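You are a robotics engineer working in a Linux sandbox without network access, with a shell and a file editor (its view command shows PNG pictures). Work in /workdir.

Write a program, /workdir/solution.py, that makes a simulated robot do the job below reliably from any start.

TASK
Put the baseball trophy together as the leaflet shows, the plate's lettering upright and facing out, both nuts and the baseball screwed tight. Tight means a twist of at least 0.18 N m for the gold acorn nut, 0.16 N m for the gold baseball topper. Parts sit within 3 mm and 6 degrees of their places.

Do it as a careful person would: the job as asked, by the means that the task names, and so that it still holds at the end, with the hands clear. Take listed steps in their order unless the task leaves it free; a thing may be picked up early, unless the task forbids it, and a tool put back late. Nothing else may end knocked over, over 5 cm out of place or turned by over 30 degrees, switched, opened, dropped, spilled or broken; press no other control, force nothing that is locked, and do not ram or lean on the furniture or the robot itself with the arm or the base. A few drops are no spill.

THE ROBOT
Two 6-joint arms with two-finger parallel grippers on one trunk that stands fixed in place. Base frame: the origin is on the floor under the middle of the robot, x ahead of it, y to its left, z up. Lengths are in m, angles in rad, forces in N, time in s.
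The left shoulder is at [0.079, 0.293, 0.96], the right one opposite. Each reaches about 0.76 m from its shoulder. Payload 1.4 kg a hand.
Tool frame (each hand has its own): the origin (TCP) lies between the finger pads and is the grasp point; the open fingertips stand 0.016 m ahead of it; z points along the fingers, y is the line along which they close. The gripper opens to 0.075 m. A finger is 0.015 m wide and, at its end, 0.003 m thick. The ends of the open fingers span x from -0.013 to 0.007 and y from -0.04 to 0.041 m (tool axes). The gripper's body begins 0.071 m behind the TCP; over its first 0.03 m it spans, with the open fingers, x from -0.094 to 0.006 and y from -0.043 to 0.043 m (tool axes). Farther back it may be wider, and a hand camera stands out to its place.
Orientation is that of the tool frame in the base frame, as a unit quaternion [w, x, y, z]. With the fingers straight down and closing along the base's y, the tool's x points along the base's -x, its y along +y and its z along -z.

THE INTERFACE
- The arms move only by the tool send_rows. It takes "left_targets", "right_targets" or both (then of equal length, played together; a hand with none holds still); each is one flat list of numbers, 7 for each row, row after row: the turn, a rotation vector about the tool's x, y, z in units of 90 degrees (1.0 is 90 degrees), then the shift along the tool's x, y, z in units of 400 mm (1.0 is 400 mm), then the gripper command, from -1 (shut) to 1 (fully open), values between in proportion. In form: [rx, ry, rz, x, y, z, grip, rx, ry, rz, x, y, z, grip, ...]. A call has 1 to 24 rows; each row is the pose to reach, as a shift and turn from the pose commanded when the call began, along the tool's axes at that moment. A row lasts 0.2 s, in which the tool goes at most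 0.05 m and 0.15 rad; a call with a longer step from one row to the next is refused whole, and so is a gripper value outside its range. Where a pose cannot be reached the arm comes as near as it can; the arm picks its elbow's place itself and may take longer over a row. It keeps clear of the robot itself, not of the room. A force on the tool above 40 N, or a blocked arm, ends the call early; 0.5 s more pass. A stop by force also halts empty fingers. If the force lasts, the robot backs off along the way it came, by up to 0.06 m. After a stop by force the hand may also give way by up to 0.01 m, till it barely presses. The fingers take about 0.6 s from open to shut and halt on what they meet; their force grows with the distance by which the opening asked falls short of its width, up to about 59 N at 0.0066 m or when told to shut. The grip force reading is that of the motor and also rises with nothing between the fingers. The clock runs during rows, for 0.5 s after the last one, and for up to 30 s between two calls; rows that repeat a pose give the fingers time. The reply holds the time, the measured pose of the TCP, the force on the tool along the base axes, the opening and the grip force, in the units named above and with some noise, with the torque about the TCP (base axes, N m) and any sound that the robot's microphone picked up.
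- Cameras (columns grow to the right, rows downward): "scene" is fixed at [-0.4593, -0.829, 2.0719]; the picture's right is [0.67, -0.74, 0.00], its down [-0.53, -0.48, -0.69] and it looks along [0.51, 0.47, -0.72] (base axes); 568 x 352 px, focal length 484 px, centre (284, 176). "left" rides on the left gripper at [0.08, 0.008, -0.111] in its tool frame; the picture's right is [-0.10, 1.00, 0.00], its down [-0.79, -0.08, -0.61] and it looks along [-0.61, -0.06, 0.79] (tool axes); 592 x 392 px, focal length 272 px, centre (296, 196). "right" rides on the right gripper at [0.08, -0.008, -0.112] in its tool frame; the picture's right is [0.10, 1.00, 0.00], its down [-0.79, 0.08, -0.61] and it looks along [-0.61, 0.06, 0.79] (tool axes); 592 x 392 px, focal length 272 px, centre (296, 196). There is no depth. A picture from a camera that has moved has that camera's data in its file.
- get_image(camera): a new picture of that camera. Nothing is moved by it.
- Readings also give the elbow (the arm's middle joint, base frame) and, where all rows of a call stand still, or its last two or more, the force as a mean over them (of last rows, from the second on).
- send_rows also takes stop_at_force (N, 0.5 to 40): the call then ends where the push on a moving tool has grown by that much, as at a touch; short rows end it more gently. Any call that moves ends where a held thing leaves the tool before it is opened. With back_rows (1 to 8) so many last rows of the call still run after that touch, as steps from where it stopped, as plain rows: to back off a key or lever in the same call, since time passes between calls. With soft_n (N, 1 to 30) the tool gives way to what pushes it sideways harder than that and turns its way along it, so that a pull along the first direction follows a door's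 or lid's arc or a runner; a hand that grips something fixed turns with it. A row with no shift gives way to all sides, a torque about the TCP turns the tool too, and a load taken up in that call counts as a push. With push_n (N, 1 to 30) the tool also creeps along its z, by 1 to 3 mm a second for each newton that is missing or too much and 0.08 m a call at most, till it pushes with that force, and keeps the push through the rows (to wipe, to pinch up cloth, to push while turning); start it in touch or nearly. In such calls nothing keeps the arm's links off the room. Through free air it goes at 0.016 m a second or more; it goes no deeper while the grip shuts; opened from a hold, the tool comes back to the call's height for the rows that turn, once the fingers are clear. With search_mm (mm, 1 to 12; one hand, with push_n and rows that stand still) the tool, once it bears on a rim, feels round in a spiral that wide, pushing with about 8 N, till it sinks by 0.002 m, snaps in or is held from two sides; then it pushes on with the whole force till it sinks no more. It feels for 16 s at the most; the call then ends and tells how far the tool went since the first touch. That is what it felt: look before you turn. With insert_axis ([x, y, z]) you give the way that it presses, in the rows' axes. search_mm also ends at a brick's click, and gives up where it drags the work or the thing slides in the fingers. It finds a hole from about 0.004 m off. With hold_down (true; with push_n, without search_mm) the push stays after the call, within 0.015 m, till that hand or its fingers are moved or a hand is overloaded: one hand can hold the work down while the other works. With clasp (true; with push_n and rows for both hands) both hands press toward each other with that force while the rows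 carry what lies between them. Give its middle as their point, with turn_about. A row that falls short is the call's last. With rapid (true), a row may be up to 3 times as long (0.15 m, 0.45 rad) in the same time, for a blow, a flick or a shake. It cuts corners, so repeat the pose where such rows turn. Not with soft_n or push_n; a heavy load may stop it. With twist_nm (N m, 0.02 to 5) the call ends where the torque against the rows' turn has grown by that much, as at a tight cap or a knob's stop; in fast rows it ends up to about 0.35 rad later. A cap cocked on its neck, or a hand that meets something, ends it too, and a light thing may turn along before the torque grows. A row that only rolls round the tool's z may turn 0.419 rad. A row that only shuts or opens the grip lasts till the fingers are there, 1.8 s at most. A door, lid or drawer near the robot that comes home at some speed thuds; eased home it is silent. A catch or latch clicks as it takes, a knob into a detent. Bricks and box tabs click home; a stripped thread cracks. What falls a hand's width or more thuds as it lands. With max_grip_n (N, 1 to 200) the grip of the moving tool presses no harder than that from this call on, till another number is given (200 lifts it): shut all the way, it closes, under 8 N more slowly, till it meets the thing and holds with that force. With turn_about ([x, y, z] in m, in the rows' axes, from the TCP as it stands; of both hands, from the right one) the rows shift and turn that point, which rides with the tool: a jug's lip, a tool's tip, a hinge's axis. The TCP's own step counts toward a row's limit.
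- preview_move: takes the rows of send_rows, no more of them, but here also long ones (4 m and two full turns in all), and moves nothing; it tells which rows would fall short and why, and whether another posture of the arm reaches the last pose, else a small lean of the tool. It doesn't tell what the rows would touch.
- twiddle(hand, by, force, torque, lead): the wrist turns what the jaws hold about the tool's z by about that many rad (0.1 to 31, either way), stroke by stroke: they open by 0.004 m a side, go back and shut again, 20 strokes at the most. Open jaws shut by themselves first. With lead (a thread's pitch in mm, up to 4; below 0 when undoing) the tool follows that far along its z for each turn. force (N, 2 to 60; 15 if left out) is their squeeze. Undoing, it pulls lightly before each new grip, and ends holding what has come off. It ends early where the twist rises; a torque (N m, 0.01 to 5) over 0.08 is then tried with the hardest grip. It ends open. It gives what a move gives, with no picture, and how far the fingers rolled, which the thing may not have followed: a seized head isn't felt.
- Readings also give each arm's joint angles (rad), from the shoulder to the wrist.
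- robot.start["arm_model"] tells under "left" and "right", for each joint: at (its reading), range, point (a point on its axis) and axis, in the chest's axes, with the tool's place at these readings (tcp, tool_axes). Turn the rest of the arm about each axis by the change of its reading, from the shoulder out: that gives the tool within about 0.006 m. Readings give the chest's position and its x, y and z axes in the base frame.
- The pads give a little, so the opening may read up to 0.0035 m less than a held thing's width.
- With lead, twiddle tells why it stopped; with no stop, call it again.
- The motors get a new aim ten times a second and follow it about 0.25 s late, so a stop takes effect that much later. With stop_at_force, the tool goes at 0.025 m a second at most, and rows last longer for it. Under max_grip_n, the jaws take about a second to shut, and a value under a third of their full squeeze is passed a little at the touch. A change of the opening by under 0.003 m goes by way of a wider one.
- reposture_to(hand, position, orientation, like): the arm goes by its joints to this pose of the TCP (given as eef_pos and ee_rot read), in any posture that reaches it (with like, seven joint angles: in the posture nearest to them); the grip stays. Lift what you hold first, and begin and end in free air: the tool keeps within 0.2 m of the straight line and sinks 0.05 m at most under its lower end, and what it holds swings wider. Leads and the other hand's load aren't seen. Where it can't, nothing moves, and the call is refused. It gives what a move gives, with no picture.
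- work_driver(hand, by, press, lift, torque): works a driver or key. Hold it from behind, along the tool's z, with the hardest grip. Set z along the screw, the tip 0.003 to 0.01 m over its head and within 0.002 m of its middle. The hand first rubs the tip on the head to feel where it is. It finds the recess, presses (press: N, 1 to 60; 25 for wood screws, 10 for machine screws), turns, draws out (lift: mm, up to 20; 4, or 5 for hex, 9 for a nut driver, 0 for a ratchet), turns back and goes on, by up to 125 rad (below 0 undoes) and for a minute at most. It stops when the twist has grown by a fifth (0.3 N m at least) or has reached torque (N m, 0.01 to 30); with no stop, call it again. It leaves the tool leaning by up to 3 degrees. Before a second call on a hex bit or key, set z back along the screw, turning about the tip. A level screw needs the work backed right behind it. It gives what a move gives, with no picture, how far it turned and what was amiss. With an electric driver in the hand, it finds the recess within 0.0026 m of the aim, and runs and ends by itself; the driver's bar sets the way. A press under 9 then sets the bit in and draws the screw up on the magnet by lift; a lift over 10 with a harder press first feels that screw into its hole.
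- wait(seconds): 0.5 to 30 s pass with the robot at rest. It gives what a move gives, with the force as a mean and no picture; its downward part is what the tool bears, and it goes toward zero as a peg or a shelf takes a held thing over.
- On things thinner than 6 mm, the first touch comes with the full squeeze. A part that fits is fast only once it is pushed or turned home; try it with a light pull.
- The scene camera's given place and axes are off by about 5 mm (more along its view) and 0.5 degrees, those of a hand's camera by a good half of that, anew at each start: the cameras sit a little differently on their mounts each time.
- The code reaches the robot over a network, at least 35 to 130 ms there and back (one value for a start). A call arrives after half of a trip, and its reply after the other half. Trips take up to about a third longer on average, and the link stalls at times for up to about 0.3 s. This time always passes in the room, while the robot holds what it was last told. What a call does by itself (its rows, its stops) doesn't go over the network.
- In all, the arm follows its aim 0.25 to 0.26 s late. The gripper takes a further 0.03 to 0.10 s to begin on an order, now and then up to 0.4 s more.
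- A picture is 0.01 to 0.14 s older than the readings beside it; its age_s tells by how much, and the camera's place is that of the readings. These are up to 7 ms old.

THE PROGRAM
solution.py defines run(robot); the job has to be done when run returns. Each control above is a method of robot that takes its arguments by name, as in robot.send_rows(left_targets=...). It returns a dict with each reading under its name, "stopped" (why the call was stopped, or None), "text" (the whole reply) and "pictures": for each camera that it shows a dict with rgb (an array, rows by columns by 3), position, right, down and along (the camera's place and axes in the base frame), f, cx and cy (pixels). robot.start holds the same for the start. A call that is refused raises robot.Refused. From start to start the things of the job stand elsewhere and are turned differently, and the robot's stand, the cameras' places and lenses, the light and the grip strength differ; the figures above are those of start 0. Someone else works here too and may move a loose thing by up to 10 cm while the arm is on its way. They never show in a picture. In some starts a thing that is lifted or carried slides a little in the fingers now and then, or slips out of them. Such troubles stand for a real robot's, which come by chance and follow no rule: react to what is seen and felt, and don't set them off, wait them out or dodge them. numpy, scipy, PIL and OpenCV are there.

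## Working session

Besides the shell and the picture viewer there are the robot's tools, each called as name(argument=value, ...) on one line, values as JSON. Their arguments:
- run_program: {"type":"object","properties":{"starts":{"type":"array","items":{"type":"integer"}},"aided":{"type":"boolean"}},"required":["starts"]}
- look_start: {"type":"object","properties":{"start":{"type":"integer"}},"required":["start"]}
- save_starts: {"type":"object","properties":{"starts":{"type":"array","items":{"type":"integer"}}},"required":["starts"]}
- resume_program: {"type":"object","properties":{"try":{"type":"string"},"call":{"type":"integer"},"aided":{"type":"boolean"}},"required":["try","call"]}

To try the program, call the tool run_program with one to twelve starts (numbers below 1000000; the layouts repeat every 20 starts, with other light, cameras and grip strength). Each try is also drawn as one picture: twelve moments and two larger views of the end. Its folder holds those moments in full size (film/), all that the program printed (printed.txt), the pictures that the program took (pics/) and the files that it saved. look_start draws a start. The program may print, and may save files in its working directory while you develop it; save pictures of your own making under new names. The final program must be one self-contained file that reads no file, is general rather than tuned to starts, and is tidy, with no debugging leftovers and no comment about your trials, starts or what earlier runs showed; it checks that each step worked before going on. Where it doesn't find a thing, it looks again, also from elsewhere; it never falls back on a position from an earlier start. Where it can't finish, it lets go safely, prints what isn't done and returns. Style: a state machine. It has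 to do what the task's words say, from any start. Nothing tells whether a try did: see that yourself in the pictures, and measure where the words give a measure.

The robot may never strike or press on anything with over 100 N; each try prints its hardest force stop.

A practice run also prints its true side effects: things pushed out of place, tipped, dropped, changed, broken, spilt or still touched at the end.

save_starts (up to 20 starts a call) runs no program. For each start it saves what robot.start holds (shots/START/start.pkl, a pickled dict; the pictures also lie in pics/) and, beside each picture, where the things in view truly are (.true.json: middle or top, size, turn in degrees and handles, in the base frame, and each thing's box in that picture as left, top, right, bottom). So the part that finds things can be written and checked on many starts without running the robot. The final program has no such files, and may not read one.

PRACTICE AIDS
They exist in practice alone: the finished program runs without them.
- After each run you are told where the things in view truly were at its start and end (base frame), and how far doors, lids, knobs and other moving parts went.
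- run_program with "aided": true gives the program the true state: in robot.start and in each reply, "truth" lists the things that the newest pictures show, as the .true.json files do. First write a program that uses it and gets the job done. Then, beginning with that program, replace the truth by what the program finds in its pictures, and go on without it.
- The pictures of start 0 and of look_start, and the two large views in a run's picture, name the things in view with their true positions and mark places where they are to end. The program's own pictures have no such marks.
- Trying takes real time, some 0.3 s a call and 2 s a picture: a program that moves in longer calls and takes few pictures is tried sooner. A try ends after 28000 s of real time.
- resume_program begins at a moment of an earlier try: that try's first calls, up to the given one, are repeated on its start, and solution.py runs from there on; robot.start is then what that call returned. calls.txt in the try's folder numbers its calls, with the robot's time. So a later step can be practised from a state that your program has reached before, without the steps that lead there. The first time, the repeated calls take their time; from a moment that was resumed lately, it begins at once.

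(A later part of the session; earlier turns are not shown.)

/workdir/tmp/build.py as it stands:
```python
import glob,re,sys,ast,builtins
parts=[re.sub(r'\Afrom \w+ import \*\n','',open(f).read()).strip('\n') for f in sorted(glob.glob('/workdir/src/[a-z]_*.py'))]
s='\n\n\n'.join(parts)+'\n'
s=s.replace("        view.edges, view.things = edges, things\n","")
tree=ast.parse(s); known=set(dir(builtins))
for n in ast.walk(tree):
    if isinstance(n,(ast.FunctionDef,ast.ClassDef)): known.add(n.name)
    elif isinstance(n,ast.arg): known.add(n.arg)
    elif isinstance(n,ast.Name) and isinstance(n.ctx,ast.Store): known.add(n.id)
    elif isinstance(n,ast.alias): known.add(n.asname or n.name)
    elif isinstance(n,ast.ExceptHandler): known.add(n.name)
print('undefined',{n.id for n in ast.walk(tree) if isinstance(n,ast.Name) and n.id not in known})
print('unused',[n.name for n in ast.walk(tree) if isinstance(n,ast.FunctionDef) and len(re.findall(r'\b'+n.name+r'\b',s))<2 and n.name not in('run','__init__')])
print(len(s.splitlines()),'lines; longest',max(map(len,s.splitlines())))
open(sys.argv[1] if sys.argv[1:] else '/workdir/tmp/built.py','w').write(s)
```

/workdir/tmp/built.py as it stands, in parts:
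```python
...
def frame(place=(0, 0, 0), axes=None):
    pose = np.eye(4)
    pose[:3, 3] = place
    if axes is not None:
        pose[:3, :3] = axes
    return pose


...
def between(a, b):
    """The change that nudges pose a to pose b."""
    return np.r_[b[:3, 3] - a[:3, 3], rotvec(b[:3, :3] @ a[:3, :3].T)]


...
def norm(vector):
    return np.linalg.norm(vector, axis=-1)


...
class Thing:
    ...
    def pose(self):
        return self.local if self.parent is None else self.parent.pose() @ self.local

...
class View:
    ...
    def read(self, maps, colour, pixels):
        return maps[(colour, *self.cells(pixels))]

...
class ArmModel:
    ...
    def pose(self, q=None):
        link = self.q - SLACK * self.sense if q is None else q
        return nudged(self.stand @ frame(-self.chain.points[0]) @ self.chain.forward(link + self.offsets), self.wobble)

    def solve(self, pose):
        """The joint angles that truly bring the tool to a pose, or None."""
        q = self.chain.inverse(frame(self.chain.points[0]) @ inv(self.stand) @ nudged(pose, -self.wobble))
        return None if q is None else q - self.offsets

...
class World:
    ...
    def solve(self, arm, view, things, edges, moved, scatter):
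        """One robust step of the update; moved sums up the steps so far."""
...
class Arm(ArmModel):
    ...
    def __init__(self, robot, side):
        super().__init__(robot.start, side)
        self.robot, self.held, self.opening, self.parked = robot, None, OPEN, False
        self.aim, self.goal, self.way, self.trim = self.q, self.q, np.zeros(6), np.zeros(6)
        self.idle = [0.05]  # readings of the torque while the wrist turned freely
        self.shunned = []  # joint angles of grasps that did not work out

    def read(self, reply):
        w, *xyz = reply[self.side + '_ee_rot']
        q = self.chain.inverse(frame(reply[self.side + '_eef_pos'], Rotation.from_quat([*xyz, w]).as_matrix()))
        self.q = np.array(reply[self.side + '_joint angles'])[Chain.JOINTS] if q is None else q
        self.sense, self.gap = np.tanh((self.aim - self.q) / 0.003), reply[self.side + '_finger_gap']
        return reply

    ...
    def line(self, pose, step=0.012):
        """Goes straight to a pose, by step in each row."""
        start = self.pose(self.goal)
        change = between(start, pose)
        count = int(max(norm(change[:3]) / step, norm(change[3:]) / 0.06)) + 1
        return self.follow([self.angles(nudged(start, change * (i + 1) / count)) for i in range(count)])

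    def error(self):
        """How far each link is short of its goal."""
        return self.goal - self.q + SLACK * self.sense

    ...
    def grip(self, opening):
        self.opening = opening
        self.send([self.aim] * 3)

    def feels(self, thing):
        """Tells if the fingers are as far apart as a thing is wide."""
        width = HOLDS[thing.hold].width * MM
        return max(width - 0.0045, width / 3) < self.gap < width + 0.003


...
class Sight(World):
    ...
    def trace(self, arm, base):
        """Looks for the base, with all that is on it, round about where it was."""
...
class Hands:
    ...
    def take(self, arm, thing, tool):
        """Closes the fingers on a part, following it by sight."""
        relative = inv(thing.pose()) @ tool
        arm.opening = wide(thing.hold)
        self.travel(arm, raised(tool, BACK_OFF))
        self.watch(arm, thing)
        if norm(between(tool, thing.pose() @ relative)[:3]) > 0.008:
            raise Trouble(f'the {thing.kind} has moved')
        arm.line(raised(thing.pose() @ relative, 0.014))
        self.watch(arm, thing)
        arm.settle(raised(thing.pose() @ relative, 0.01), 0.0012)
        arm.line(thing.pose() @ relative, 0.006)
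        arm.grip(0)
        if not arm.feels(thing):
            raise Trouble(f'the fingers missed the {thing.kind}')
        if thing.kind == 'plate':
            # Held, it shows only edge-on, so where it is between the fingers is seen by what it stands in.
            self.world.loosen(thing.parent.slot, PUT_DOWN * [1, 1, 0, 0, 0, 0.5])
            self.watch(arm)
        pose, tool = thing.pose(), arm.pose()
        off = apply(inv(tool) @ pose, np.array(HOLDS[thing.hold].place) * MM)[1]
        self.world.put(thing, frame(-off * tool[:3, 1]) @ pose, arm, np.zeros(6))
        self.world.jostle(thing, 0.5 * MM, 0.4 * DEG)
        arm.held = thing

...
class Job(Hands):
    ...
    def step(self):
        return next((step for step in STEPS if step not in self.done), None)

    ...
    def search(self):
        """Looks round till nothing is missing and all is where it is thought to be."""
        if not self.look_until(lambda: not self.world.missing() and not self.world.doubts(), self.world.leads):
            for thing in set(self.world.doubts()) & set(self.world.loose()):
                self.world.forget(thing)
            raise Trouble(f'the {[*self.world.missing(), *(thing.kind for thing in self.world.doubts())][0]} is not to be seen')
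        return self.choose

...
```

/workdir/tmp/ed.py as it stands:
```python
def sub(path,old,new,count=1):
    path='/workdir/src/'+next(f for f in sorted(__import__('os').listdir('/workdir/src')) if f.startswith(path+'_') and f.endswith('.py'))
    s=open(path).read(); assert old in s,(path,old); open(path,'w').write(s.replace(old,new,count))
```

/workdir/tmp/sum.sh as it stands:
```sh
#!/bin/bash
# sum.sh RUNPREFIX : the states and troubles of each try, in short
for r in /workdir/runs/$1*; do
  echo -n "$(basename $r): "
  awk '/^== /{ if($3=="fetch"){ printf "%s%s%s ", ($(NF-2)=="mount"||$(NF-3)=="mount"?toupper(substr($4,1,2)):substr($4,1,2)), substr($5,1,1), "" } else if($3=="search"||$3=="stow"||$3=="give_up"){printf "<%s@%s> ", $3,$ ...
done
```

```bash
cd /workdir; cat src/j_job.py
```

```text
from i_skills import *
# ------------------------------------------------------------------ the job

PATIENCE = 7  # troubles in one step before the job is given up
DRAGGED = 'base', 'rake'


class Job(Hands):
    """The state machine: each state is a method that returns the next one."""

    def __init__(self, robot):
        super().__init__(robot)
        self.mishaps = Trouble, robot.Refused
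        self.mounted, self.done, self.troubles, self.site = {}, set(), Counter(), None
        self.thing = self.plan = self.then = self.far = self.course = None
        self.state = self.survey

    def advance(self):
        try:
            self.state = self.state()
        except self.mishaps as mishap:
            print(f'Trouble: {mishap}')
            if self.state == self.fetch:
                self.plan.arm.shunned.append(self.plan.arm.solve(self.plan.tool))
            self.troubles[self.step()] += 1
            self.state = self.recover if self.troubles[self.step()] < PATIENCE else self.give_up

    def step(self):
        return next((step for step in STEPS if step not in self.done), None)

    def survey(self):
        """Looks over the whole table with both hands."""
        for arm, place in itertools.product(self.arms, OUTLOOKS):
            self.travel(arm, outlook(arm, *place))
            self.watch(arm)
        return self.choose

    def search(self):
        """Looks round till nothing is missing and all is where it is thought to be."""
        if not self.look_until(lambda: not self.world.missing() and not self.world.doubts(), self.world.leads):
            for thing in set(self.world.doubts()) & set(self.world.loose()):
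                self.world.forget(thing)
            raise Trouble(f'the {[*self.world.missing(), *(thing.kind for thing in self.world.doubts())][0]} is not to be seen')
        return self.choose

    def choose(self):
        """Decides what to do next."""
        step = self.step()
        if step is None:
            return self.inspect
        if self.world.missing() or self.world.doubts():
            return self.search
        if any(arm.held for arm in self.arms):
            # One more try with the same grasp; then the part is put down to be taken afresh.
            again, self.then = self.then == self.mount or step.kind == self.thing.kind == 'plate', self.stow
            return self.mount if again else self.stow
        base = self.world.one('base')
        if self.site is not None or not self.workable(base.pose()):
            return self.relocate
        if step in self.mounted:
            return self.confirm
        if self.world.one('slab').parent is None:
            # What is out of reach has to be raked nearer while the slab is still free.
            for thing in self.world.loose():
                if thing.kind in ROUND and step.kind in (thing.kind, 'slab') and beyond_reach(self.arms, thing):
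                    with suppress(Trouble):
                        return self.gather(thing)
        takers = self.takers(base.pose(), step)
        parts = [thing for thing in self.world.all(step.kind) if thing not in self.mounted.values()]
        parts.sort(key=lambda thing: min(norm(thing.place()[:2] - arm.chain.shoulder) for arm in takers))
        for thing in parts:
            plan = mounting(takers, thing, step, base.pose(), self.room(thing))
            if plan:
                return self.order(thing, plan, self.mount)
        if step.kind == 'plate':
            return self.arrange(parts[0], lambda room: mounting(takers, parts[0], step, base.pose(), room), self.mount)
        return self.shift(parts[0], takers, [])

    def takers(self, base, step):
        return [arm for arm in self.arms if step.kind == 'plate' or rod_strain(arm, base, step) < np.inf]

    def users(self, thing):
        """The arms that may have to mount a part."""
        base = self.world.one('base').pose() if self.site is None else self.site
        return {arm for step in STEPS if step.kind == thing.kind for arm in self.takers(base, step)} or self.arms

    def workable(self, site):
        """Tells if the steps that remain can be done with the base at this site."""
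        if not all(self.takers(site, step) for step in STEPS if step not in self.done):
            return False
        room = Room(self.world.all('block'), [skin_of([('base', site)])])
        return STEPS[0] in self.mounted or bool(mounting(self.arms, self.world.one('plate'), STEPS[0], site, room))

    def relocate(self):
        """Picks a site for the base within the arms' upright reach, and clears the way there."""
        base, plate = self.world.one('base'), self.world.one('plate')
        pulls = holder_grasps(self.world, self.arms, base)
        fixed = self.room(*self.world.stack(base), *self.world.loose())
        if self.site is None or not hauling(pulls, base, self.site, fixed):
            plate_grasps = [] if STEPS[0] in self.mounted else holder_grasps(self.world, self.arms, plate)
            options = (plan.goal for plan in sites(self.world, self.arms, pulls, plate_grasps)[:40])
            self.site = next((site for site in options if hauling(pulls, base, site, fixed) and self.workable(site)), None)
        if self.site is None:
            raise Trouble('there is no site for the base')
        return self.arrange(base, lambda room: hauling(pulls, base, self.site, room), self.haul)

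    def gather(self, far):
        """Orders the slab to be laid ready for raking a far part."""
        slab = self.world.one('slab')

        def planner(room):
            self.far, self.course = far, raking(self.world, self.arms, far, room)
            if not self.course:
                return None
            goals = [(0, self.course.goal[0] @ spin(turn)) for turn in (0, np.pi)]
            plan = carrying(grasps(self.arms, slab), slab, room, lambda arm, load: placing(arm, load, goals, (0, BACK_OFF), room))
            return plan and plan._replace(sweep=plan.sweep + self.course.sweep)

        try:
            return self.arrange(slab, planner, self.lay_ready, pushed=[far])
        except Trouble:
            if not self.course or norm(slab.place()[:2] - self.course.arm.chain.shoulder) < 0.55:
                raise
            return self.shift(slab, [self.course.arm], [])

    def arrange(self, thing, planner, then, sweep=(), waiting=(), pushed=()):
        """Orders a move of a thing or, where other parts are in its way, first that of one of those."""
        stack = [*self.world.stack(thing), *pushed]
        loose = [other for other in self.world.loose() if other not in (*waiting, *pushed)]
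        plan = planner(self.room(*stack))
        if plan:
            return self.order(thing, plan, then)
        plan = planner(self.room(*stack, *loose))
        if not plan:
            raise Trouble(f'the {thing.kind} is out of reach')
        blocker = min((other for other in loose if other is not thing), key=lambda other: Room([other]).gap(plan.sweep))
        return self.shift(blocker, self.users(blocker), [*sweep, *plan.sweep], [*waiting, thing])

    def shift(self, thing, takers, sweep, waiting=()):
        return self.arrange(thing, lambda room: ferrying(self.world, self.arms, thing, takers, sweep, room),
                            self.ferry, sweep, waiting)

    def order(self, thing, plan, then):
        self.thing, self.plan, self.then = thing, plan, then
        thing.hold = 'rake' if then == self.rake else thing.kind
        return self.fetch

    def fetch(self):
        """Takes hold of the thing that is to be moved."""
        self.take(self.plan.arm, self.thing, self.plan.tool)
        if self.thing.hold not in DRAGGED:
            self.lift(self.plan.arm)
        return self.then

    def haul(self):
        """Slides the base to its site by its holder."""
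        arm, path = self.plan.arm, path_to(standing(self.thing.pose()), self.site)
        way = between(path[0], self.site)[:3]
        arm.brace(DRAG_FORCE * way / norm(way))
        self.drag(arm, [pose @ inv(path[0]) @ arm.pose(arm.goal) for pose in path[1:]])
        self.watch(arm, self.thing)
        self.site = None
        return self.choose

    def lay_ready(self):
        """Puts the slab down where its course as a rake begins, to take it again by its end."""
        arm, start = self.plan.arm, self.course.goal[0]
        self.set_down(arm, self.plan.goal)
        turn = np.pi * round(heading(inv(start) @ self.thing.pose()) / np.pi)
        tool = self.thing.pose() @ spin(turn) @ inv(start) @ self.course.tool
        return self.order(self.thing, self.course._replace(tool=tool), self.rake)

    def rake(self):
        """Slides the slab along its course, after which the far part has to be found anew."""
        course = self.course
        self.world.forget(self.far)
        self.drag(course.arm, [pose @ inv(course.goal[0]) @ course.tool for pose in course.goal[1:]])
        return self.choose

    def ferry(self):
        self.set_down(self.plan.arm, self.plan.goal)
        return self.choose

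    def stow(self):
        """Puts the held part down at the best free place."""
        arm, thing = self.plan.arm, self.thing
        goals = spots(self.world, thing, arm, self.users(thing), [])
        plan = placing(arm, thing, goals, (0, BACK_OFF), self.room(thing), need=0)
        if not plan:
            raise Trouble(f'there is no place to put the {thing.kind} down')
        self.set_down(arm, plan.goal)
        return self.choose

    def mount(self):
        """Brings the held part onto its rod or into its slot."""
        arm, step, base = self.plan.arm, self.step(), self.world.one('base')
        plan = seating(arm, self.thing, step, base.pose(), self.room(self.thing), need=0)
        if not plan:
            raise Trouble(f'the {step.kind} cannot be brought to its place as it is held')
        low, high = heights(step)
        self.travel(arm, raised(plan.tool, high + 0.006))
        self.thread(arm, step, heading(inv(base.pose()) @ plan.goal))
        self.mounted[step] = self.thing
        self.sink(arm, self.over_seat(self.thing, step)[2] - low + 0.003)
        if step.kind in THREADS:
            self.stroke(arm, np.r_[self.seat(step)[:2, 3], arm.pose(arm.goal)[2, 3]], [])
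        return self.release

    def release(self):
        """Leaves the held part to settle in its place."""
        step, base = self.step(), self.world.one('base')
        turn = np.pi * round(heading(inv(base.pose()) @ self.thing.pose()) / np.pi)
        self.touched()
        doubt = SEATED * (8 if step.kind == 'plate' else 3)
        self.let_go(self.plan.arm, raised(self.seat(step, turn), THREADS.get(step.kind, 0)), base, doubt)
        return self.confirm

    def seated(self, step, leeway=0.0):
        """Tells if the last picture shows a step's part in its place, or up to leeway over it."""
        thing = self.mounted[step]
        off = self.over_seat(thing, step)
        if step.kind == 'plate' and (self.world.doubt(thing)[2] > 0.8 * MM or lean(thing.pose()) > 4 * DEG):
            return False  # its height can be told only from a view of its face
        return self.world.sees(thing) and norm(off[:2]) < 0.0035 and -0.003 < off[2] < leeway + 0.0028

    def unseated(self, steps, leeway=0.0):
        """Looks at the parts of these steps till each has shown in its place; returns the steps left over."""
        left = list(steps)

        def all_seen():
            left[:] = [step for step in left if not self.seated(step, leeway)]
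            return not left

        self.look_until(all_seen, lambda: Room([self.mounted[left[0]]]).points)
        return left

    def confirm(self):
        """Checks that the part last put on sits in its place; if not, it has to be found and put on again."""
        step = self.step()
        if self.unseated([step], THREADS.get(step.kind, 0)):
            thing = self.mounted.pop(step)
            if step.kind != 'plate':
                self.world.forget(thing)
            raise Trouble(f'the {step.kind} is not in its place')
        if step.kind in THREADS:
            return self.tighten
        self.done.add(step)
        return self.choose

    def tighten(self):
        """Screws the part last put on tight."""
        step, base = self.step(), self.world.one('base').pose()
        self.screw(min(self.arms, key=lambda arm: rod_strain(arm, base, step)), self.mounted[step], step)
        if self.unseated([step]):
            raise Trouble(f'the {step.kind} is tight before it is down')
        self.done.add(step)
        return self.choose

    def recover(self):
        """Gets the hand clear after a trouble, with its part if that is still in the fingers."""
        arm, thing, step = self.active, self.active.held, self.step()
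        if not thing:
            arm.grip(max(arm.opening, min(OPEN, arm.gap + 0.02)))
        elif thing.hold in DRAGGED:
            self.let_go(arm, standing(thing.pose()), None, STANDING)
        elif self.mounted.get(step) is thing or (not arm.feels(thing) and self.at_entry(thing, step)):
            self.mounted[step] = thing
            return self.release
        elif not arm.feels(thing):
            self.world.forget(thing)
            arm.held = None
            arm.grip(wide(thing.kind))
        if self.room(arm.held).clearance(bodies(arm, arm.q, arm.gap, arm.held)) < 0.015:
            self.rise(arm, 0.04)
        return self.search

    def at_entry(self, thing, step):
        off = self.over_seat(thing, step)
        return thing.kind == step.kind and norm(off[:2]) < 0.005 and off[2] < heights(step)[1] + 0.02

    def inspect(self):
        """Looks the trophy over and takes the hands away."""
        unseen = self.unseated(STEPS)
        self.park(self.active)
        print('Not seen in its place: ' + ', '.join(step.kind for step in unseen) if unseen else 'The trophy is together.')

    def give_up(self):
        """Lets go safely, takes the hands away and tells what is not done."""
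        with suppress(*self.mishaps):
            if self.recover() == self.release:
                self.release()
            elif any(arm.held for arm in self.arms):
                self.stow()
        for arm in sorted(self.arms, key=lambda arm: arm is not self.active):
            with suppress(*self.mishaps):
                if arm.held:
                    self.sink(arm, apply(arm.held.pose(), CORNERS[arm.held.kind])[:, 2].min() - TOP)
            with suppress(*self.mishaps):
                if arm.held:
                    self.let_go(arm, arm.held.pose(), None, STANDING)
                self.park(arm)
        print('Not done: ' + (', '.join(step.kind for step in STEPS if step not in self.done) or 'the last look'))


def run(robot):
    job = Job(robot)
    while job.state:
        job.advance()
```

```bash
cd /workdir; cat dev/tracing.py | head -150; cat tmp/show.sh; cat tmp/res.sh; ls runs | awk -F_ '{print $1}' | uniq -c | tail -15
```

```text
from harness import *
from j_job import *
def mm(d): return '%s %s'%(np.round(d[:3]*1000,1),np.round(d[3:]/DEG,1))
def instrument(bot,moves=True,looks=True):
    def patch(cls,name,after):
        f=getattr(cls,name); f=getattr(f,'orig',f)
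        def g(s,*a,**k):
            r=f(s,*a,**k); after(s,r,*a); return r
        g.orig=f; setattr(cls,name,g)
    def moved(tag):
        def after(arm,r,*a):
            print(bot.n,tag,arm.side[0],'err',mm(between(arm.pose(arm.goal),arm.pose())),'trim',np.round(arm.trim*1000).astype(int),'F',np.round(bot.last[arm.side+'_force']))
        return after
    if moves:
        patch(Arm,'follow',moved('follow')); patch(Arm,'settle',moved('settle'))
        patch(Arm,'grip',lambda arm,r,*a:print(bot.n,'grip gap %.1f'%(arm.gap*1000),bot.last[arm.side+'_gripper_force']))
    if looks:
        patch(Hands,'swing',lambda J,r,arm,place,roll:print('   swing %.2f M %.2f'%(roll,r)))
        patch(Hands,'over_seat',lambda J,r,T,step:print('   over',T.kind,np.round(r*1000,1),'lean %.1f'%(lean(T.pose())/DEG)))
        patch(Sight,'look',lambda W,r,arm:print(bot.n,'look',arm.side[0],' '.join('%s%.2f'%(t.kind[:2],x) for t,x in W.shares.items()),'| held '+mm(np.r_[arm.held.local[:3,3],rotvec(arm.held.pose())]) if arm.held else ''))
    def overlay(W,r,arm):
        im=draw(np.clip(W.view.image,0,255).astype(np.uint8),W.view,W.things+arm.hand(),sc=2)
        Image.fromarray(im).save('ov_%d.jpg'%bot.n,quality=90)
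    if isinstance(bot,Play):
        f=Sight.look
        def g(W,arm):
            r=f(W,arm); overlay(W,r,arm); return r
        g.orig=getattr(f,'orig',f); Sight.look=g
def drive(bot,job,until=None,moves=True):
    """Runs the state machine with checkpoints; the trace goes to trace.txt."""
    import contextlib
    instrument(bot,moves)
    with open('trace.txt','w') as f, contextlib.redirect_stdout(f):
        try:
            while job.state is not None:
                name=job.state.__name__
                if not isinstance(bot,Play): checkpoint(bot,job); bot.save()
                if until and until(job): break
                T,p=job.thing,job.plan
                print('==',bot.n,name,*((T.kind,p.arm.side,np.round(T.place()[:2],3),'tilt',round(np.degrees(np.arccos(min(1,-p.tool[2,2])))),job.then.__name__,np.round(np.reshape(p.goal,(-1,4,4))[-1,:2,3],2)) if name=='fetch' else ()),flush=True)
                job.advance()
        except Exception: traceback.print_exc(file=f)
    print(''.join(open('trace.txt').readlines()[-2:])[-300:])
show () { awk -v a=$2 -v b=$3 '{n=($1=="=="?$2:($1=="!"?$2:$1)); if(n+0>0) c=n+0; if(c>=a&&c<=b) print}' /workdir/runs/${R:-031}_start$1/trace.txt | cut -c1-${W:-130}; }
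#!/bin/bash
# res.sh RUNPREFIX CALL [until-expression] [statement before]
r=$(basename $(ls -d /workdir/runs/$1* | head -1))
cat > /workdir/solution.py <<F
import sys; sys.path.insert(0,'/workdir/dev')
from tracing import *
def body(bot):
    job=restore(bot,'$r',$2); ${4:-pass}
    drive(bot,job,until=lambda job:${3:-False})
run=wrap_run(body)
F
echo $r; ls /workdir/runs/$r/ck_* | sed 's/.*ck_//;s/.pkl//' | sort -n | tr '\n' ' '
      4 028
      1 029
     12 030
     12 031
      1 032
      1 033
      6 034
      6 035
      1 036
      1 037
     12 038
      1 039
      1 040
      1 041
     12 042
```

```bash
cd /workdir; bash tmp/sum.sh 042; grep -l "left the tool\|leaves the tool" runs/*/trace.txt; ls runs/042_start73
```

```text
042_start60: slr nur bar pll rir RIr ril RIr COr COr slr NUr nul NUr tol 
    !!539: the topper is not where it should be
    <search@546> tol tor 
042_start61: rir bar <search@74> pll RIr 
    !!179: the ring is not where it should be
    <search@183> RIr ril RIr COr col COr slr nur NUr nul NUr tor TOr 
042_start62: bar PLr RIl RIr col COl COr slr sll sll NUl NUr tol 
042_start65: bar plr RIr ril RIr COr COr slr NUr nur NUr tor tor 
042_start67: rir cor slr bar pll RIr cor ril RIr COr COr slr nur NUr nur NUr tor 
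042_start70: slr bar PLl RIr ril RIr cor col COr SLr nur nur NUr tol TOr 
042_start71: nur rir bar pll RIr rir RIr cor COr cor COr slr NUr nul NUr tor tor 
042_start72: tor 
    !!25: the topper is not where it should be
    <search@31> tor bar PLl rir RIr cor col COr SLr nur nul 
    !!419: the nut is not where it should be
    <search@432> nul NUr TOr 
042_start73: cor bar PLr rir rir 
    !!243: the right arm was held up
    <search@255> rir RIr cor col COr SLr nur nur nur NUr tol tor TOr 
042_start74: bar PLr RIr 
    !!101: the ring is not where it should be
    <search@105> RIr RIr COr col COr SLr NUr nur NUr tor TOr 
042_start77: tor bar PLr rir rir RIr cor cor col COr slr slr <search@344> slr SLr nur 
    !!391: the right arm cannot reach that far
    <search@395> nur nur nur NUr TOr 
042_start97: tor bar PLr rir rir RIr cor cor col COr slr slr <search@324> slr SLr nur nur nur 
    !!496: the nut is not where it should be
    <search@500> nur NUr TOr 
runs/031_start22/trace.txt
runs/042_start73/trace.txt
calls.txt
ck_0.pkl
ck_211.pkl
ck_213.pkl
ck_217.pkl
ck_227.pkl
ck_240.pkl
ck_242.pkl
ck_243.pkl
ck_25.pkl
ck_253.pkl
ck_255.pkl
ck_261.pkl
ck_275.pkl
ck_283.pkl
ck_292.pkl
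ck_305.pkl
ck_307.pkl
ck_308.pkl
ck_317.pkl
ck_330.pkl
ck_332.pkl
ck_333.pkl
ck_347.pkl
ck_354.pkl
ck_369.pkl
ck_37.pkl
ck_385.pkl
ck_387.pkl
ck_388.pkl
ck_399.pkl
ck_415.pkl
ck_417.pkl
ck_418.pkl
ck_427.pkl
ck_435.pkl
ck_44.pkl
ck_444.pkl
ck_453.pkl
ck_455.pkl
ck_456.pkl
ck_536.pkl
ck_54.pkl
ck_546.pkl
ck_553.pkl
ck_564.pkl
ck_580.pkl
ck_582.pkl
ck_583.pkl
ck_662.pkl
ck_675.pkl
ck_682.pkl
ck_695.pkl
ck_703.pkl
ck_712.pkl
ck_72.pkl
ck_722.pkl
ck_724.pkl
ck_725.pkl
ck_785.pkl
ck_85.pkl
film
film.png
log.pkl
pics
printed.txt
solution.py
trace.txt
```

```bash
cd /workdir; source tmp/show.sh; W=160 R=042 show 73 205 256; grep -B12 -A6 "left the tool" runs/031_start22/trace.txt | cut -c1-170; cat dev/harness.py | head -120
```

```text
207 settle r err [-1.  -0.7 -0.7] [ 0.1  0.1 -0.1] trim [-2 -3 -7  2 -1 -3] F [ 1. -0.  1.]
208 look r ba0.87 pl1.00 co0.98 nu0.96 | held [16.3 -0.3 35.5] [ -0.2  -0.1 -93.3]
   over plate [ 0.5 -1.9 12.5] lean 0.2
209 follow r err [-0.7 -0.2  2.9] [ 0.   0.2 -0.1] trim [-2 -3 -7  2 -1 -3] F [ 0. -2.  3.]
210 look r ba0.90 pl0.91 co0.98 nu0.96 | held [16.3 -0.3 35.4] [ -0.4  -0.1 -93.3]
   over plate [ 0.8 -2.1  3.7] lean 0.4
   over plate [ 0.8 -2.1  3.7] lean 0.4
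211 follow r err [-0.9 -0.6  6.5] [ 0.   0.4 -0.3] trim [-2 -3 -7  2 -1 -3] F [-1. -2.  6.]
== 211 release
212 grip gap 26.9 0.0
213 follow r err [-0.1 -3.2  1.2] [-0.   0.4 -0.4] trim [0 0 0 0 0 0] F [-1.  1. -2.]
== 213 confirm
214 look r ba0.80 bl0.89 pl0.75 co0.89 nu1.00 
   over plate [ 0.4 -2.  -0.5] lean 0.8
216 follow r err [-0.5 -0.5 -1. ] [-0.5  0.1  0.2] trim [0 0 0 0 0 0] F [-4. -2.  0.]
217 look r ba0.87 bl0.66 pl0.88 ri1.00 co1.00 nu1.00 co1.00 
   over plate [ 0.5 -1.2 -1. ] lean 1.3
== 217 choose
== 217 fetch ring right [ 0.56 -0.29] tilt 0 mount [ 0.42 -0.1 ]
219 follow r err [ 0.1 -1.3  1.4] [-0.1 -0.   0.1] trim [0 0 0 0 0 0] F [2. 0. 1.]
220 look r ba0.21 pl0.36 ri0.61 nu0.88 sl0.89 
221 follow r err [-0.6 -2.   2. ] [-0.1  0.1 -0. ] trim [0 0 0 0 0 0] F [ 1. -1.  1.]
222 look r ba0.34 pl0.46 ri0.54 nu0.87 sl0.72 
223 settle r err [ 0.3 -0.6  0.4] [ 0.  -0.2 -0. ] trim [0 0 0 0 0 0] F [-0. -0.  2.]
224 follow r err [-0.9 -1.  -0.2] [-0.  0. -0.] trim [0 0 0 0 0 0] F [ 2. -0.  3.]
225 grip gap 40.4 50.0
226 follow r err [-0.8 -0.8 -3.2] [-0.6  0.4 -0. ] trim [0 0 0 0 0 0] F [-1.  0. -1.]
227 look r ba0.32 ri0.73 nu0.88 sl0.87 | held [-0.6  0.  17.1] [-0.4  0.4  0. ]
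== 227 mount
229 follow r err [-3.1  1.4 -1.5] [0.2 0.6 0.2] trim [0 0 0 0 0 0] F [4. 1. 1.]
230 look r ba0.84 bl0.67 ri0.91 nu0.97 ri1.00 to1.00 nu0.97 sl0.89 | held [-0.4  0.1 16.9] [  0.    0.4 -77.7]
233 settle r err [1.6 0.2 0.9] [ 0.  -0.1 -0.2] trim [ 1  0 -2  4  0 -1] F [ 1. -1.  1.]
234 look r ba0.73 bl0.67 ri0.84 nu0.94 ri1.00 to0.98 nu1.00 sl0.96 | held [-0.3  0.2 16.7] [ -0.   -0.  -78.3]
236 settle r err [-0.2  0.7  0. ] [0.2 0.3 0.1] trim [ 1 -3  0  2 -1 -1] F [0. 0. 0.]
237 look r ba0.81 bl0.67 ri0.93 nu1.00 ri1.00 to0.98 nu1.00 sl0.98 | held [-0.2  0.2 16.6] [ -0.2   0.4 -78. ]
   over ring [ -0.1   0.5 132.9] lean 0.4
238 follow r err [-0.2  0.8  0.5] [0.1 0.  0.1] trim [ 1 -3  0  2 -1 -1] F [1. 0. 2.]
239 look r ba0.90 bl0.67 ri0.93 nu0.95 ri1.00 to1.00 nu0.97 sl0.99 | held [-0.1  0.3 16.5] [  0.1   0.2 -78. ]
   over ring [  0.1   0.6 119.6] lean 0.2
   over ring [  0.1   0.6 119.6] lean 0.2
240 follow r err [-0.1  0.4  1.8] [ 0.1 -0.1  0.1] trim [ 1 -3  0  2 -1 -1] F [-0.  0.  2.]
== 240 release
241 grip gap 66.3 0.1
242 follow r err [-1.3  1.8 -2.2] [0.  0.4 0. ] trim [0 0 0 0 0 0] F [-0.  1. -1.]
== 242 confirm
243 look r ba0.93 bl0.61 pl1.00 ri1.00 nu0.95 to1.00 sl1.00 
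   over ring [ 0.5  0.1 -0. ] lean 0.1
== 243 choose
== 243 fetch ring right [0.55 0.13] tilt 40 ferry [ 0.4 -0.5]
244 follow r err [ -3.9  -0.7 -11.5] [-0.8  0.7 -0.1] trim [0 0 0 0 0 0] F [5. 4. 0.]
245 look r ri0.82 to0.72 co1.00 nu0.95 
246 follow r err [-2.5 -0.4  0.5] [-0.1  0.2 -0.2] trim [0 0 0 0 0 0] F [2. 1. 1.]
247 look r ri0.87 to0.72 co1.00 nu0.74 
250 settle r err [-0.5 -4.2 -3.9] [-0.5  0.4 -0. ] trim [  3 -11  19 -11   0   1] F [-5. -4.  1.]
251 follow r err [1.8 3.7 8.4] [ 0.5 -0.8  0.2] trim [  3 -11  19 -11   0   1] F [ 0. -1.  2.]
  ! 252 send_rows stopped in row 3 (right hand): the held thing left the tool; the commanded pose is now the measured one {}
Trouble: the right arm was held up
== 253 recover
254 grip gap 19.9 0.2
255 follow r err [-1.5 -0.6 -5. ] [-0.4  0.5  0.1] trim [0 0 0 0 0 0] F [-0. -1. -1.]
== 255 search
256 look r ri0.00 to0.72 co1.00 nu0.33 
== 501 fetch slab left [ 0.4  -0.26] tilt 46 ferry [0.5 0.3]
502 follow r err [0.5 2.5 0.5] [-0.  -0.1  0.1] trim [0 0 0 0 0 0] F [ 2. -2.  2.]
504 follow l err [-2.6  0.5 -0.2] [ 0.1 -0.2  0.2] trim [0 0 0 0 0 0] F [ 1. -1.  1.]
505 look l sl0.88 
506 follow l err [-5.1  0.3 -0.9] [ 0.4  0.1 -0.1] trim [0 0 0 0 0 0] F [-0.  2.  2.]
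507 look l nu0.51 sl0.67 
508 settle l err [-0.5 -0.1  1.6] [-0.1  0.   0.2] trim [0 0 0 0 0 0] F [-3.  6.  2.]
509 follow l err [-0.5  0.5  1.2] [0.1 0.1 0.1] trim [0 0 0 0 0 0] F [-2.  4.  2.]
510 grip gap 4.8 53.9
511 follow l err [ -7.   10.6 -23. ] [ 3.3  1.3 -0.1] trim [0 0 0 0 0 0] F [-0. -0. -3.]
512 look l nu0.68 sl0.63 | held [15.5  0.1 23.7] [ 3.4  1.1 -0.5]
== 512 ferry
  ! 513 send_rows stopped in row 8 (left hand): the held thing left the tool; the commanded pose is now the measured one {}
Trouble: the left arm was held up
== 514 recover
   over slab [  56.8 -248.9   25.3] lean 0.8
515 grip gap 30.1 0.1
== 515 search
516 look l  
--
730 look r ba0.31 bl0.53 ri0.73 nu0.70 ri0.92 nu0.91 sl0.28 
731 grip gap 23.7 54.2
   over nut [-0.1  0.2  5.7] lean 1.3
733 follow r err [ 6.7 -6.5 -0.1] [-2.2 -2.2 -0.1] trim [0 0 0 0 0 0] F [6. 1. 2.]
   swing -1.68 M 0.05
734 grip gap 50.2 0.1
   over nut [-0.1  0.2  5.1] lean 1.3
736 follow r err [-7.2  5.2 -0.9] [0.7 1.  0.7] trim [0 0 0 0 0 0] F [1. 2. 0.]
   swing 2.05 M -0.03
737 look r ba0.32 bl0.58 ri0.87 nu0.67 ri0.80 nu0.89 sl0.31 
738 grip gap 22.6 53.6
   over nut [-0.1  0.2  4.8] lean 1.3
  ! 740 send_rows stopped in row 15 (right hand): the held thing left the tool; the commanded pose is now the measured one {}
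Trouble: the right arm was held up
== 741 recover
742 grip gap 19.7 0.1
743 follow r err [-0.1 -0.3 -0.7] [-0.1  0.2 -0. ] trim [0 0 0 0 0 0] F [-0.  1. -2.]
== 743 search
744 look r ba1.00 nu0.57 sl0.84 
from rec import *
import traceback, time, io, os, glob
import b_shapes
def truth_of(bot,kind,near):
    c=[t for t in bot.truth if KIND.get(t['name'])==kind]
    return min(c,key=lambda t:np.linalg.norm(np.array(t['centre'])-near)) if c else None
def wrap_run(body):
    def run(robot):
        bot=Rec(robot)
        try: body(bot)
        except Exception: traceback.print_exc(file=sys.stdout)
        finally: bot.save()
    return run
def checkpoint(bot,obj):
    class P(pickle.Pickler):
        def persistent_id(s,o):
            if o is bot: return 'bot'
            if o is bot.Refused: return 'none'
            if type(o).__name__=='View': return 'none'
            if type(o) is list:
                for k,v in b_shapes.SHAPES.items():
                    if o is v: return k
    with open('ck_%d.pkl'%bot.n,'wb') as f: P(f).dump(obj)
def restore(bot,run,n):
    class U(pickle.Unpickler):
        def persistent_load(s,k): return bot if k=='bot' else None if k=='none' else b_shapes.SHAPES[k]
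    bot.n0=n
    job=U(open('/workdir/runs/%s/ck_%d.pkl'%(run,n),'rb')).load()
    upgrade(job.world)
    for T in job.world.members: T.__dict__.setdefault("hold",getattr(T,"kind",None))
    job.mishaps=b_shapes.Trouble,bot.Refused; job.active=job.active or job.arms[0]
    for arm in job.arms:
        for k,v in dict(idle=[0.05],shunned=[],parked=n>0 and arm is not job.active).items(): arm.__dict__.setdefault(k,v)
    return job
def upgrade(W):
    import numpy as np
    if not hasattr(W,'votes'):
        W.votes=np.where(W.bare,1.,-1.); W.unseen=np.ones(W.votes.shape)
    for arm in W.arms:
        if len(arm.blur)==8:
            arm.blur=np.r_[arm.blur,0]; arm.slot=np.r_[arm.slot,len(W.cov)]; W.cov=np.pad(W.cov,(0,1)); W.cov[-1,-1]=0.09
```

```bash
cd /workdir; cat > tmp/t44.py <<'E'
import glob,re,sys,numpy as np
rows=[]
for f in sorted(glob.glob('/workdir/runs/03[458]_*/trace.txt')+glob.glob('/workdir/runs/042_*/trace.txt')):
    L=open(f).read().splitlines(); cur=None
    for i,l in enumerate(L):
        if l.startswith('== '):
            cur=l.split() if ' fetch ' in l else None; hd=l
        if cur and ' settle ' in l and i+1<len(L) and ' follow ' in L[i+1]:
            g=lambda s:np.array(re.search(r'err \[(.*?)\]',s).group(1).split(),float)
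            rows.append((f.split('/')[-2],cur[1],cur[3],int(re.search(r'tilt (\d+)',hd).group(1)),g(l),g(L[i+1]),re.search(r'trim \[(.*?)\]',l).group(1)))
            cur=None
E=np.array([r[5] for r in rows]); print(len(rows)); 
for k in ('plate','ring','column','slab','nut','topper','base'):
    e=np.array([r[5] for r in rows if r[2]==k]); print(k,len(e),'z pct',np.percentile(e[:,2],[0,5,50,95,100]).round(1),'xy',np.percentile(np.hypot(e[:,0],e[:,1]),[50,95,100]).round(1))
for r in rows:
    if np.linalg.norm(r[5])>4.5: print(r)
E
python tmp/t44.py
```

```text
388
plate 36 z pct [-5.6 -4.  -0.6  1.   1.4] xy [1.4 4.7 6.6]
ring 75 z pct [-2.  -1.2  0.1  2.6  8.4] xy [1.4 3.7 4.4]
column 79 z pct [-3.8 -1.4 -0.1  2.3  3.1] xy [1.  2.1 3.8]
slab 38 z pct [-1.6 -1.  -0.1  1.3  1.6] xy [1.4 3.  3.7]
nut 79 z pct [-3.2 -2.1 -0.3  1.4  5.6] xy [1.5 4.3 6.2]
topper 45 z pct [-2.7 -1.4  0.1  1.8  3.4] xy [1.3 2.2 2.8]
base 36 z pct [-1.  -0.7  0.2  1.6  4.3] xy [1.1 2.5 3.1]
('034_start12', '59', 'plate', 34, array([-2.6, -1.4, -3.1]), array([-6.6, -0. , -5.6]), ' -4   3 -10   9  -1  -5')
('034_start22', '53', 'plate', 34, array([ 1.7, -1.2,  0.5]), array([-2.1, -4.2, -4.5]), '  0   6 -11   6  -5  -3')
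('038_start43', '609', 'nut', 0, array([-2.1, -0.1,  1.3]), array([-3.9, -1.7, -1.5]), ' -4   8 -17  10   2  -2')
('038_start44', '275', 'nut', 0, array([ -4.8,  -4.2, -10.9]), array([1.5, 2.1, 5.6]), ' -1  -3 -23  13  -3  -1')
('038_start49', '75', 'plate', 50, array([-5.1,  0.7, -4.8]), array([-4.5,  1.5, -3.8]), ' -6   6 -18  11  -7  -4')
('038_start56', '93', 'ring', 0, array([-2.5, -0.1, -2. ]), array([-4.4, -0.1, -1.3]), '  1   3 -11   5   1   3')
('038_start58', '274', 'nut', 25, array([-0.8,  0.5, -1.1]), array([-4.6, -0.1, -2.1]), ' 0  1  2 -1  1 -2')
('042_start61', '368', 'nut', 33, array([1.6, 0.6, 3. ]), array([-4.5,  0. , -2.8]), '  6   6 -11   8  -2   1')
('042_start65', '351', 'nut', 40, array([-0.1,  1. ,  1.1]), array([-3.3, -1. , -3.2]), ' 0  4 -5  4 -1  1')
('042_start71', '207', 'column', 52, array([-0.5, -0.1,  0.2]), array([-3.1,  0.3, -3.8]), '0 0 0 0 0 0')
('042_start73', '243', 'ring', 40, array([-0.5, -4.2, -3.9]), array([1.8, 3.7, 8.4]), '  3 -11  19 -11   0   1')
('042_start73', '261', 'ring', 40, array([2.6, 1.7, 3.5]), array([2.7, 2.4, 3.2]), ' 2  4  7 -5 -1  2')
('042_start73', '418', 'nut', 33, array([-0.6, -0.1,  0.6]), array([-3.6, -2.3, -2.9]), '0 0 0 0 0 0')
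('042_start77', '396', 'nut', 25, array([-3.1, -3.2, -6. ]), array([-4.5, -4.3, -2. ]), '-1 -3 -1  0  3 -2')
```

```bash
cd /workdir; cat tmp/t43.py; python tmp/t43.py 042 | tail -30; python tmp/t43.py 038 | tail -30; for p in 030 031 034 035 038; do bash tmp/sum.sh $p | grep '!!' | sed 's/!![0-9]*://' ; done | sort | uniq -c | sort -rn
```

```text
import glob,re,sys,numpy as np,collections
np.set_printoptions(precision=1,suppress=True,linewidth=150)
# error of the arm after each lift, and jumps of held parts
D=collections.defaultdict(list)
for p in sys.argv[1:]:
  for f in sorted(glob.glob('/workdir/runs/%s*/trace.txt'%p)):
    L=open(f).read().split('\n'); kind=None; last=None; ev=[]
    vec=lambda l,k=1:np.array(l.split('[')[k].split(']')[0].split(),float)
    for i,l in enumerate(L):
        if l.startswith('==') and ' fetch ' in l: kind=l.split()[3]; tilt=int(l.split('tilt')[1].split()[0]); first=True; last=None
        if ' grip gap' in l and kind and first and kind!='base' and ' follow ' in L[i+1]:
            first=False; D[kind].append((vec(L[i+1])[2],tilt))
        if '| held' in l and kind!='base':
            h=vec(l.split('held')[1]); 
            if last is not None and np.linalg.norm(h-last)>3: ev.append('%s:%s%.0f'%(l.split()[0],kind[:2],np.linalg.norm(h-last)))
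            last=h
    print(f.split('/')[-2],' '.join(ev))
for k,v in D.items():
    v=np.array(v); print(k,len(v),'upright',np.percentile(v[v[:,1]<5,0],[0,50,100]) if (v[:,1]<5).any() else '','tilted',np.percentile(v[v[:,1]>=5,0],[0,50,100]) if (v[:,1]>=5).any() else '')
042_start60 229:ri4
042_start61 
042_start62 251:sl7 289:nu3
042_start65 
042_start67 
042_start70 
042_start71 
042_start72 
042_start73 204:pl4
042_start74 
042_start77 
042_start97 
slab 23 upright [-3.6 -2.1 -0.6] tilted [-3.8 -2.4 -0.3]
nut 43 upright [-4.8 -2.5 -0.2] tilted [-9.8 -5.2  6.8]
plate 12 upright  tilted [-3.2 -0.6  1.3]
ring 38 upright [-4.4 -3.  -0.8] tilted [-9.3 -4.2 -1.7]
column 39 upright [-4.4 -3.1  0.8] tilted [-13.   -6.   -3.1]
topper 24 upright [-4.7 -2.9 -0.1] tilted [-12.1  -6.9  -2.1]
038_start42 
038_start43 
038_start44 265:sl5
038_start45 
038_start46 
038_start48 
038_start49 
038_start55 
038_start56 
038_start57 86:pl4
038_start58 
038_start59 
plate 12 upright  tilted [-2.8 -1.2  2.1]
ring 37 upright [-4.6 -2.1  1. ] tilted [-5.9 -5.  -3.3]
column 36 upright [-4.8 -2.5  2.1] tilted [-8.4 -5.2 -1.6]
slab 15 upright [-16.7  -8.6  -2.6] tilted [-27.3 -27.3 -27.3]
nut 36 upright [-4.9 -2.4  3.4] tilted [-7.5 -5.1 -1.6]
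topper 21 upright [-4.5 -2.9 -0.7] tilted [-10.9  -7.4  -7.2]
     10      the ring is nowhere to be seen
     10      the nut is not where it should be
      8      the plate does not go on
      7      the nut is out of reach
      6      the slab is nowhere to be seen
      4      the topper is not where it should be
      3      the ring is not where it should be
      3      the right arm was held up
      3      the fingers missed the base
      3      the base is not where it should be
      2      the slab is not where it should be
      2      the base has moved
      1      the plate is not where it should be
      1      the left arm was held up
      1      the fingers missed the nut
```

```bash
cd /workdir/tmp; cat ed.py; python - <<'E'
from ed import sub
sub('e','''    def error(self):
''','''    def home_in(self, pose):
        """Goes slowly to a pose, and then aims off by what the hand has missed it by."""
        self.line(pose, 0.006)
        for _ in range(2):
            miss = between(self.pose(), pose)[:3]
            if norm(miss) > 0.0035:
                self.line(frame(0.7 * miss) @ self.pose(self.goal), 0.006)

    def error(self):
''')
sub('e','''    def feels(self, thing):
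''','''    def shun(self, tool):
        """Notes a grasp that did not work out."""
        q = self.solve(tool)
        if q is not None:
            self.shunned.append(q)

    def feels(self, thing):
''')
sub('e','''        self.shunned = []  # joint angles of grasps that did not work out
''','''        self.shunned = []
''')
sub('i','''        arm.line(thing.pose() @ relative, 0.006)
        arm.grip(0)
''','''        arm.home_in(thing.pose() @ relative)
        arm.grip(0)
''')
sub('j','''PATIENCE = 7  # troubles in one step before the job is given up
''','''PATIENCE, STAMINA = 7, 25  # troubles and moves in one step before the job is given up
''')
sub('j','''        self.mishaps = Trouble, robot.Refused
        self.mounted, self.done, self.troubles, self.site = {}, set(), Counter(), None
        self.thing = self.plan = self.then = self.far = self.course = None
''','''        self.mishaps = Trouble, robot.Refused, ValueError, cv2.error  # the last two if a picture or a plan is empty
        self.mounted, self.done, self.troubles, self.moves = {}, set(), Counter(), Counter()
        self.thing = self.plan = self.then = self.site = self.far = self.course = None
''')
sub('j','''                self.plan.arm.shunned.append(self.plan.arm.solve(self.plan.tool))
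''','''                self.plan.arm.shun(self.plan.tool)
''')
sub('j','''        thing.hold = 'rake' if then == self.rake else thing.kind
        return self.fetch
''','''        thing.hold = 'rake' if then == self.rake else thing.kind
        self.moves[self.step()] += 1
        return self.fetch if self.moves[self.step()] < STAMINA else self.give_up
''')
E
cd /workdir; python tmp/build.py; awk 'length>125{print length": "$0}' tmp/built.py
```

```text
def sub(path,old,new,count=1):
    path='/workdir/src/'+next(f for f in sorted(__import__('os').listdir('/workdir/src')) if f.startswith(path+'_') and f.endswith('.py'))
    s=open(path).read(); assert old in s,(path,old); open(path,'w').write(s.replace(old,new,count))
undefined set()
unused []
1984 lines; longest 142
131:         return (self.read(self.inner, colour, pixels - inward * n) * self.read(self.beside, colour, pixels + outward * n)).mean(-1)
127:             pixels, depth = self.project(apply(pose, piece.corners[apply(inv(self.pose) @ pose, piece.corners)[:, 2] > 0.005]))
127:     parts = [('palm', np.eye(4)), ('camera', np.eye(4)), ('wrist', frame(arm.chain.wrist) @ spin(-arm.chain.senses[5] * q[5])),
130:         if tool[0, 3] < 0.28 or tool[2, 3] < TOP + 0.2 or norm(tool[:2, 3] - arm.chain.shoulder) > 0.5 or strain(arm, tool) > 1.2:
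127:         worth = (shown * np.minimum(1, 0.3 / norm(targets - eye))).sum() * CHANCE.uniform(0.6, 1) * (1 + 0.2 * (arm is active))
142:     cells = cells[(on_grid(world.votes, cells) > 0) & (norm(cells[:, :2] - arm.chain.shoulder) < 0.62) & (norm(cells - thing.place()) > 0.03)]
131:         plan = plan._replace(cost=plan.cost + max(strain(plan.arm, tool) for tool in tools + [raised(tools[-1], 0.04)]), goal=site)
128:             raise Trouble(f'the {[*self.world.missing(), *(thing.kind for thing in self.world.doubts())][0]} is not to be seen')
130:             plan = carrying(grasps(self.arms, slab), slab, room, lambda arm, load: placing(arm, load, goals, (0, BACK_OFF), room))
```

```bash
cd /workdir; awk 'length>120{print FILENAME":"FNR": "$0}' src/*.py
```

```text
src/b_shapes.py:65:     'camera': [box((70, 108), both(24), (-140, -102), BLACK, False), box((0, 75), both(14), (-128, -115), BLACK, False)],
src/c_view.py:128:                      number=found[:, 8].astype(int), thing=found[:, 8].astype(int) // 10, colour=found[:, 9].astype(int))
src/c_view.py:145:         return (self.read(self.inner, colour, pixels - inward * n) * self.read(self.beside, colour, pixels + outward * n)).mean(-1)
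src/c_view.py:187:             pixels, depth = self.project(apply(pose, piece.corners[apply(inv(self.pose) @ pose, piece.corners)[:, 2] > 0.005]))
src/d_world.py:125:         trust *= np.array([0.3 if thing.parent is arm and thing.kind in ROUND else 1 for thing in things])[edges['thing']]
src/d_world.py:187:         return {thing: found[i] / expected[i] for i, thing in enumerate(things) if expected[i] >= 20 and thing in fitted}
src/e_arm.py:72:             self.way, turned = np.where(moving, np.sign(self.goal - turned), self.way), np.where(moving, self.goal, turned)
src/f_plan.py:15:     parts = [('palm', np.eye(4)), ('camera', np.eye(4)), ('wrist', frame(arm.chain.wrist) @ spin(-arm.chain.senses[5] * q[5])),
src/f_plan.py:38:                     least = min(least, (apply(inv(pose), near) @ piece.planes[:, :3].T + piece.planes[:, 3]).max(1).min())
src/g_sight.py:106:         shown, bare = view.within(pixels) & (depth > 0) & (depth < 0.8) & ~hidden, view.read(view.maps, TABLE, pixels) > 0.8
src/g_sight.py:118:         points = np.array([apply(inv(pose) @ stack[i].pose(), point) for i, point in zip(edges['thing'], edges['point'])])
src/h_grasp.py:73:         if tool[0, 3] < 0.28 or tool[2, 3] < TOP + 0.2 or norm(tool[:2, 3] - arm.chain.shoulder) > 0.5 or strain(arm, tool) > 1.2:
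src/h_grasp.py:82:         worth = (shown * np.minimum(1, 0.3 / norm(targets - eye))).sum() * CHANCE.uniform(0.6, 1) * (1 + 0.2 * (arm is active))
src/h_grasp.py:149:     return carrying(grasps(arms, thing, upright=True), thing, room, lambda arm, load: seating(arm, load, step, base, room))
src/h_grasp.py:162:     cells = cells[(on_grid(world.votes, cells) > 0) & (norm(cells[:, :2] - arm.chain.shoulder) < 0.62) & (norm(cells - thing.place()) > 0.03)]
src/h_grasp.py:182:         plans.append(goals and carrying(grasps([arm], thing), thing, room, patience=3, lowering=lambda arm, load: placing(
src/h_grasp.py:191:     return norm(outward) > NEAR and not cheapest(grasps(arms, further), lambda plan: approached(plan, thing.kind, Room([])))
src/h_grasp.py:258:         plan = plan._replace(cost=plan.cost + max(strain(plan.arm, tool) for tool in tools + [raised(tools[-1], 0.04)]), goal=site)
src/j_job.py:43:             raise Trouble(f'the {[*self.world.missing(), *(thing.kind for thing in self.world.doubts())][0]} is not to be seen')
src/j_job.py:102:             self.site = next((site for site in options if hauling(pulls, base, site, fixed) and self.workable(site)), None)
src/j_job.py:116:             plan = carrying(grasps(self.arms, slab), slab, room, lambda arm, load: placing(arm, load, goals, (0, BACK_OFF), room))
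src/j_job.py:286:         print('Not seen in its place: ' + ', '.join(step.kind for step in unseen) if unseen else 'The trophy is together.')
```

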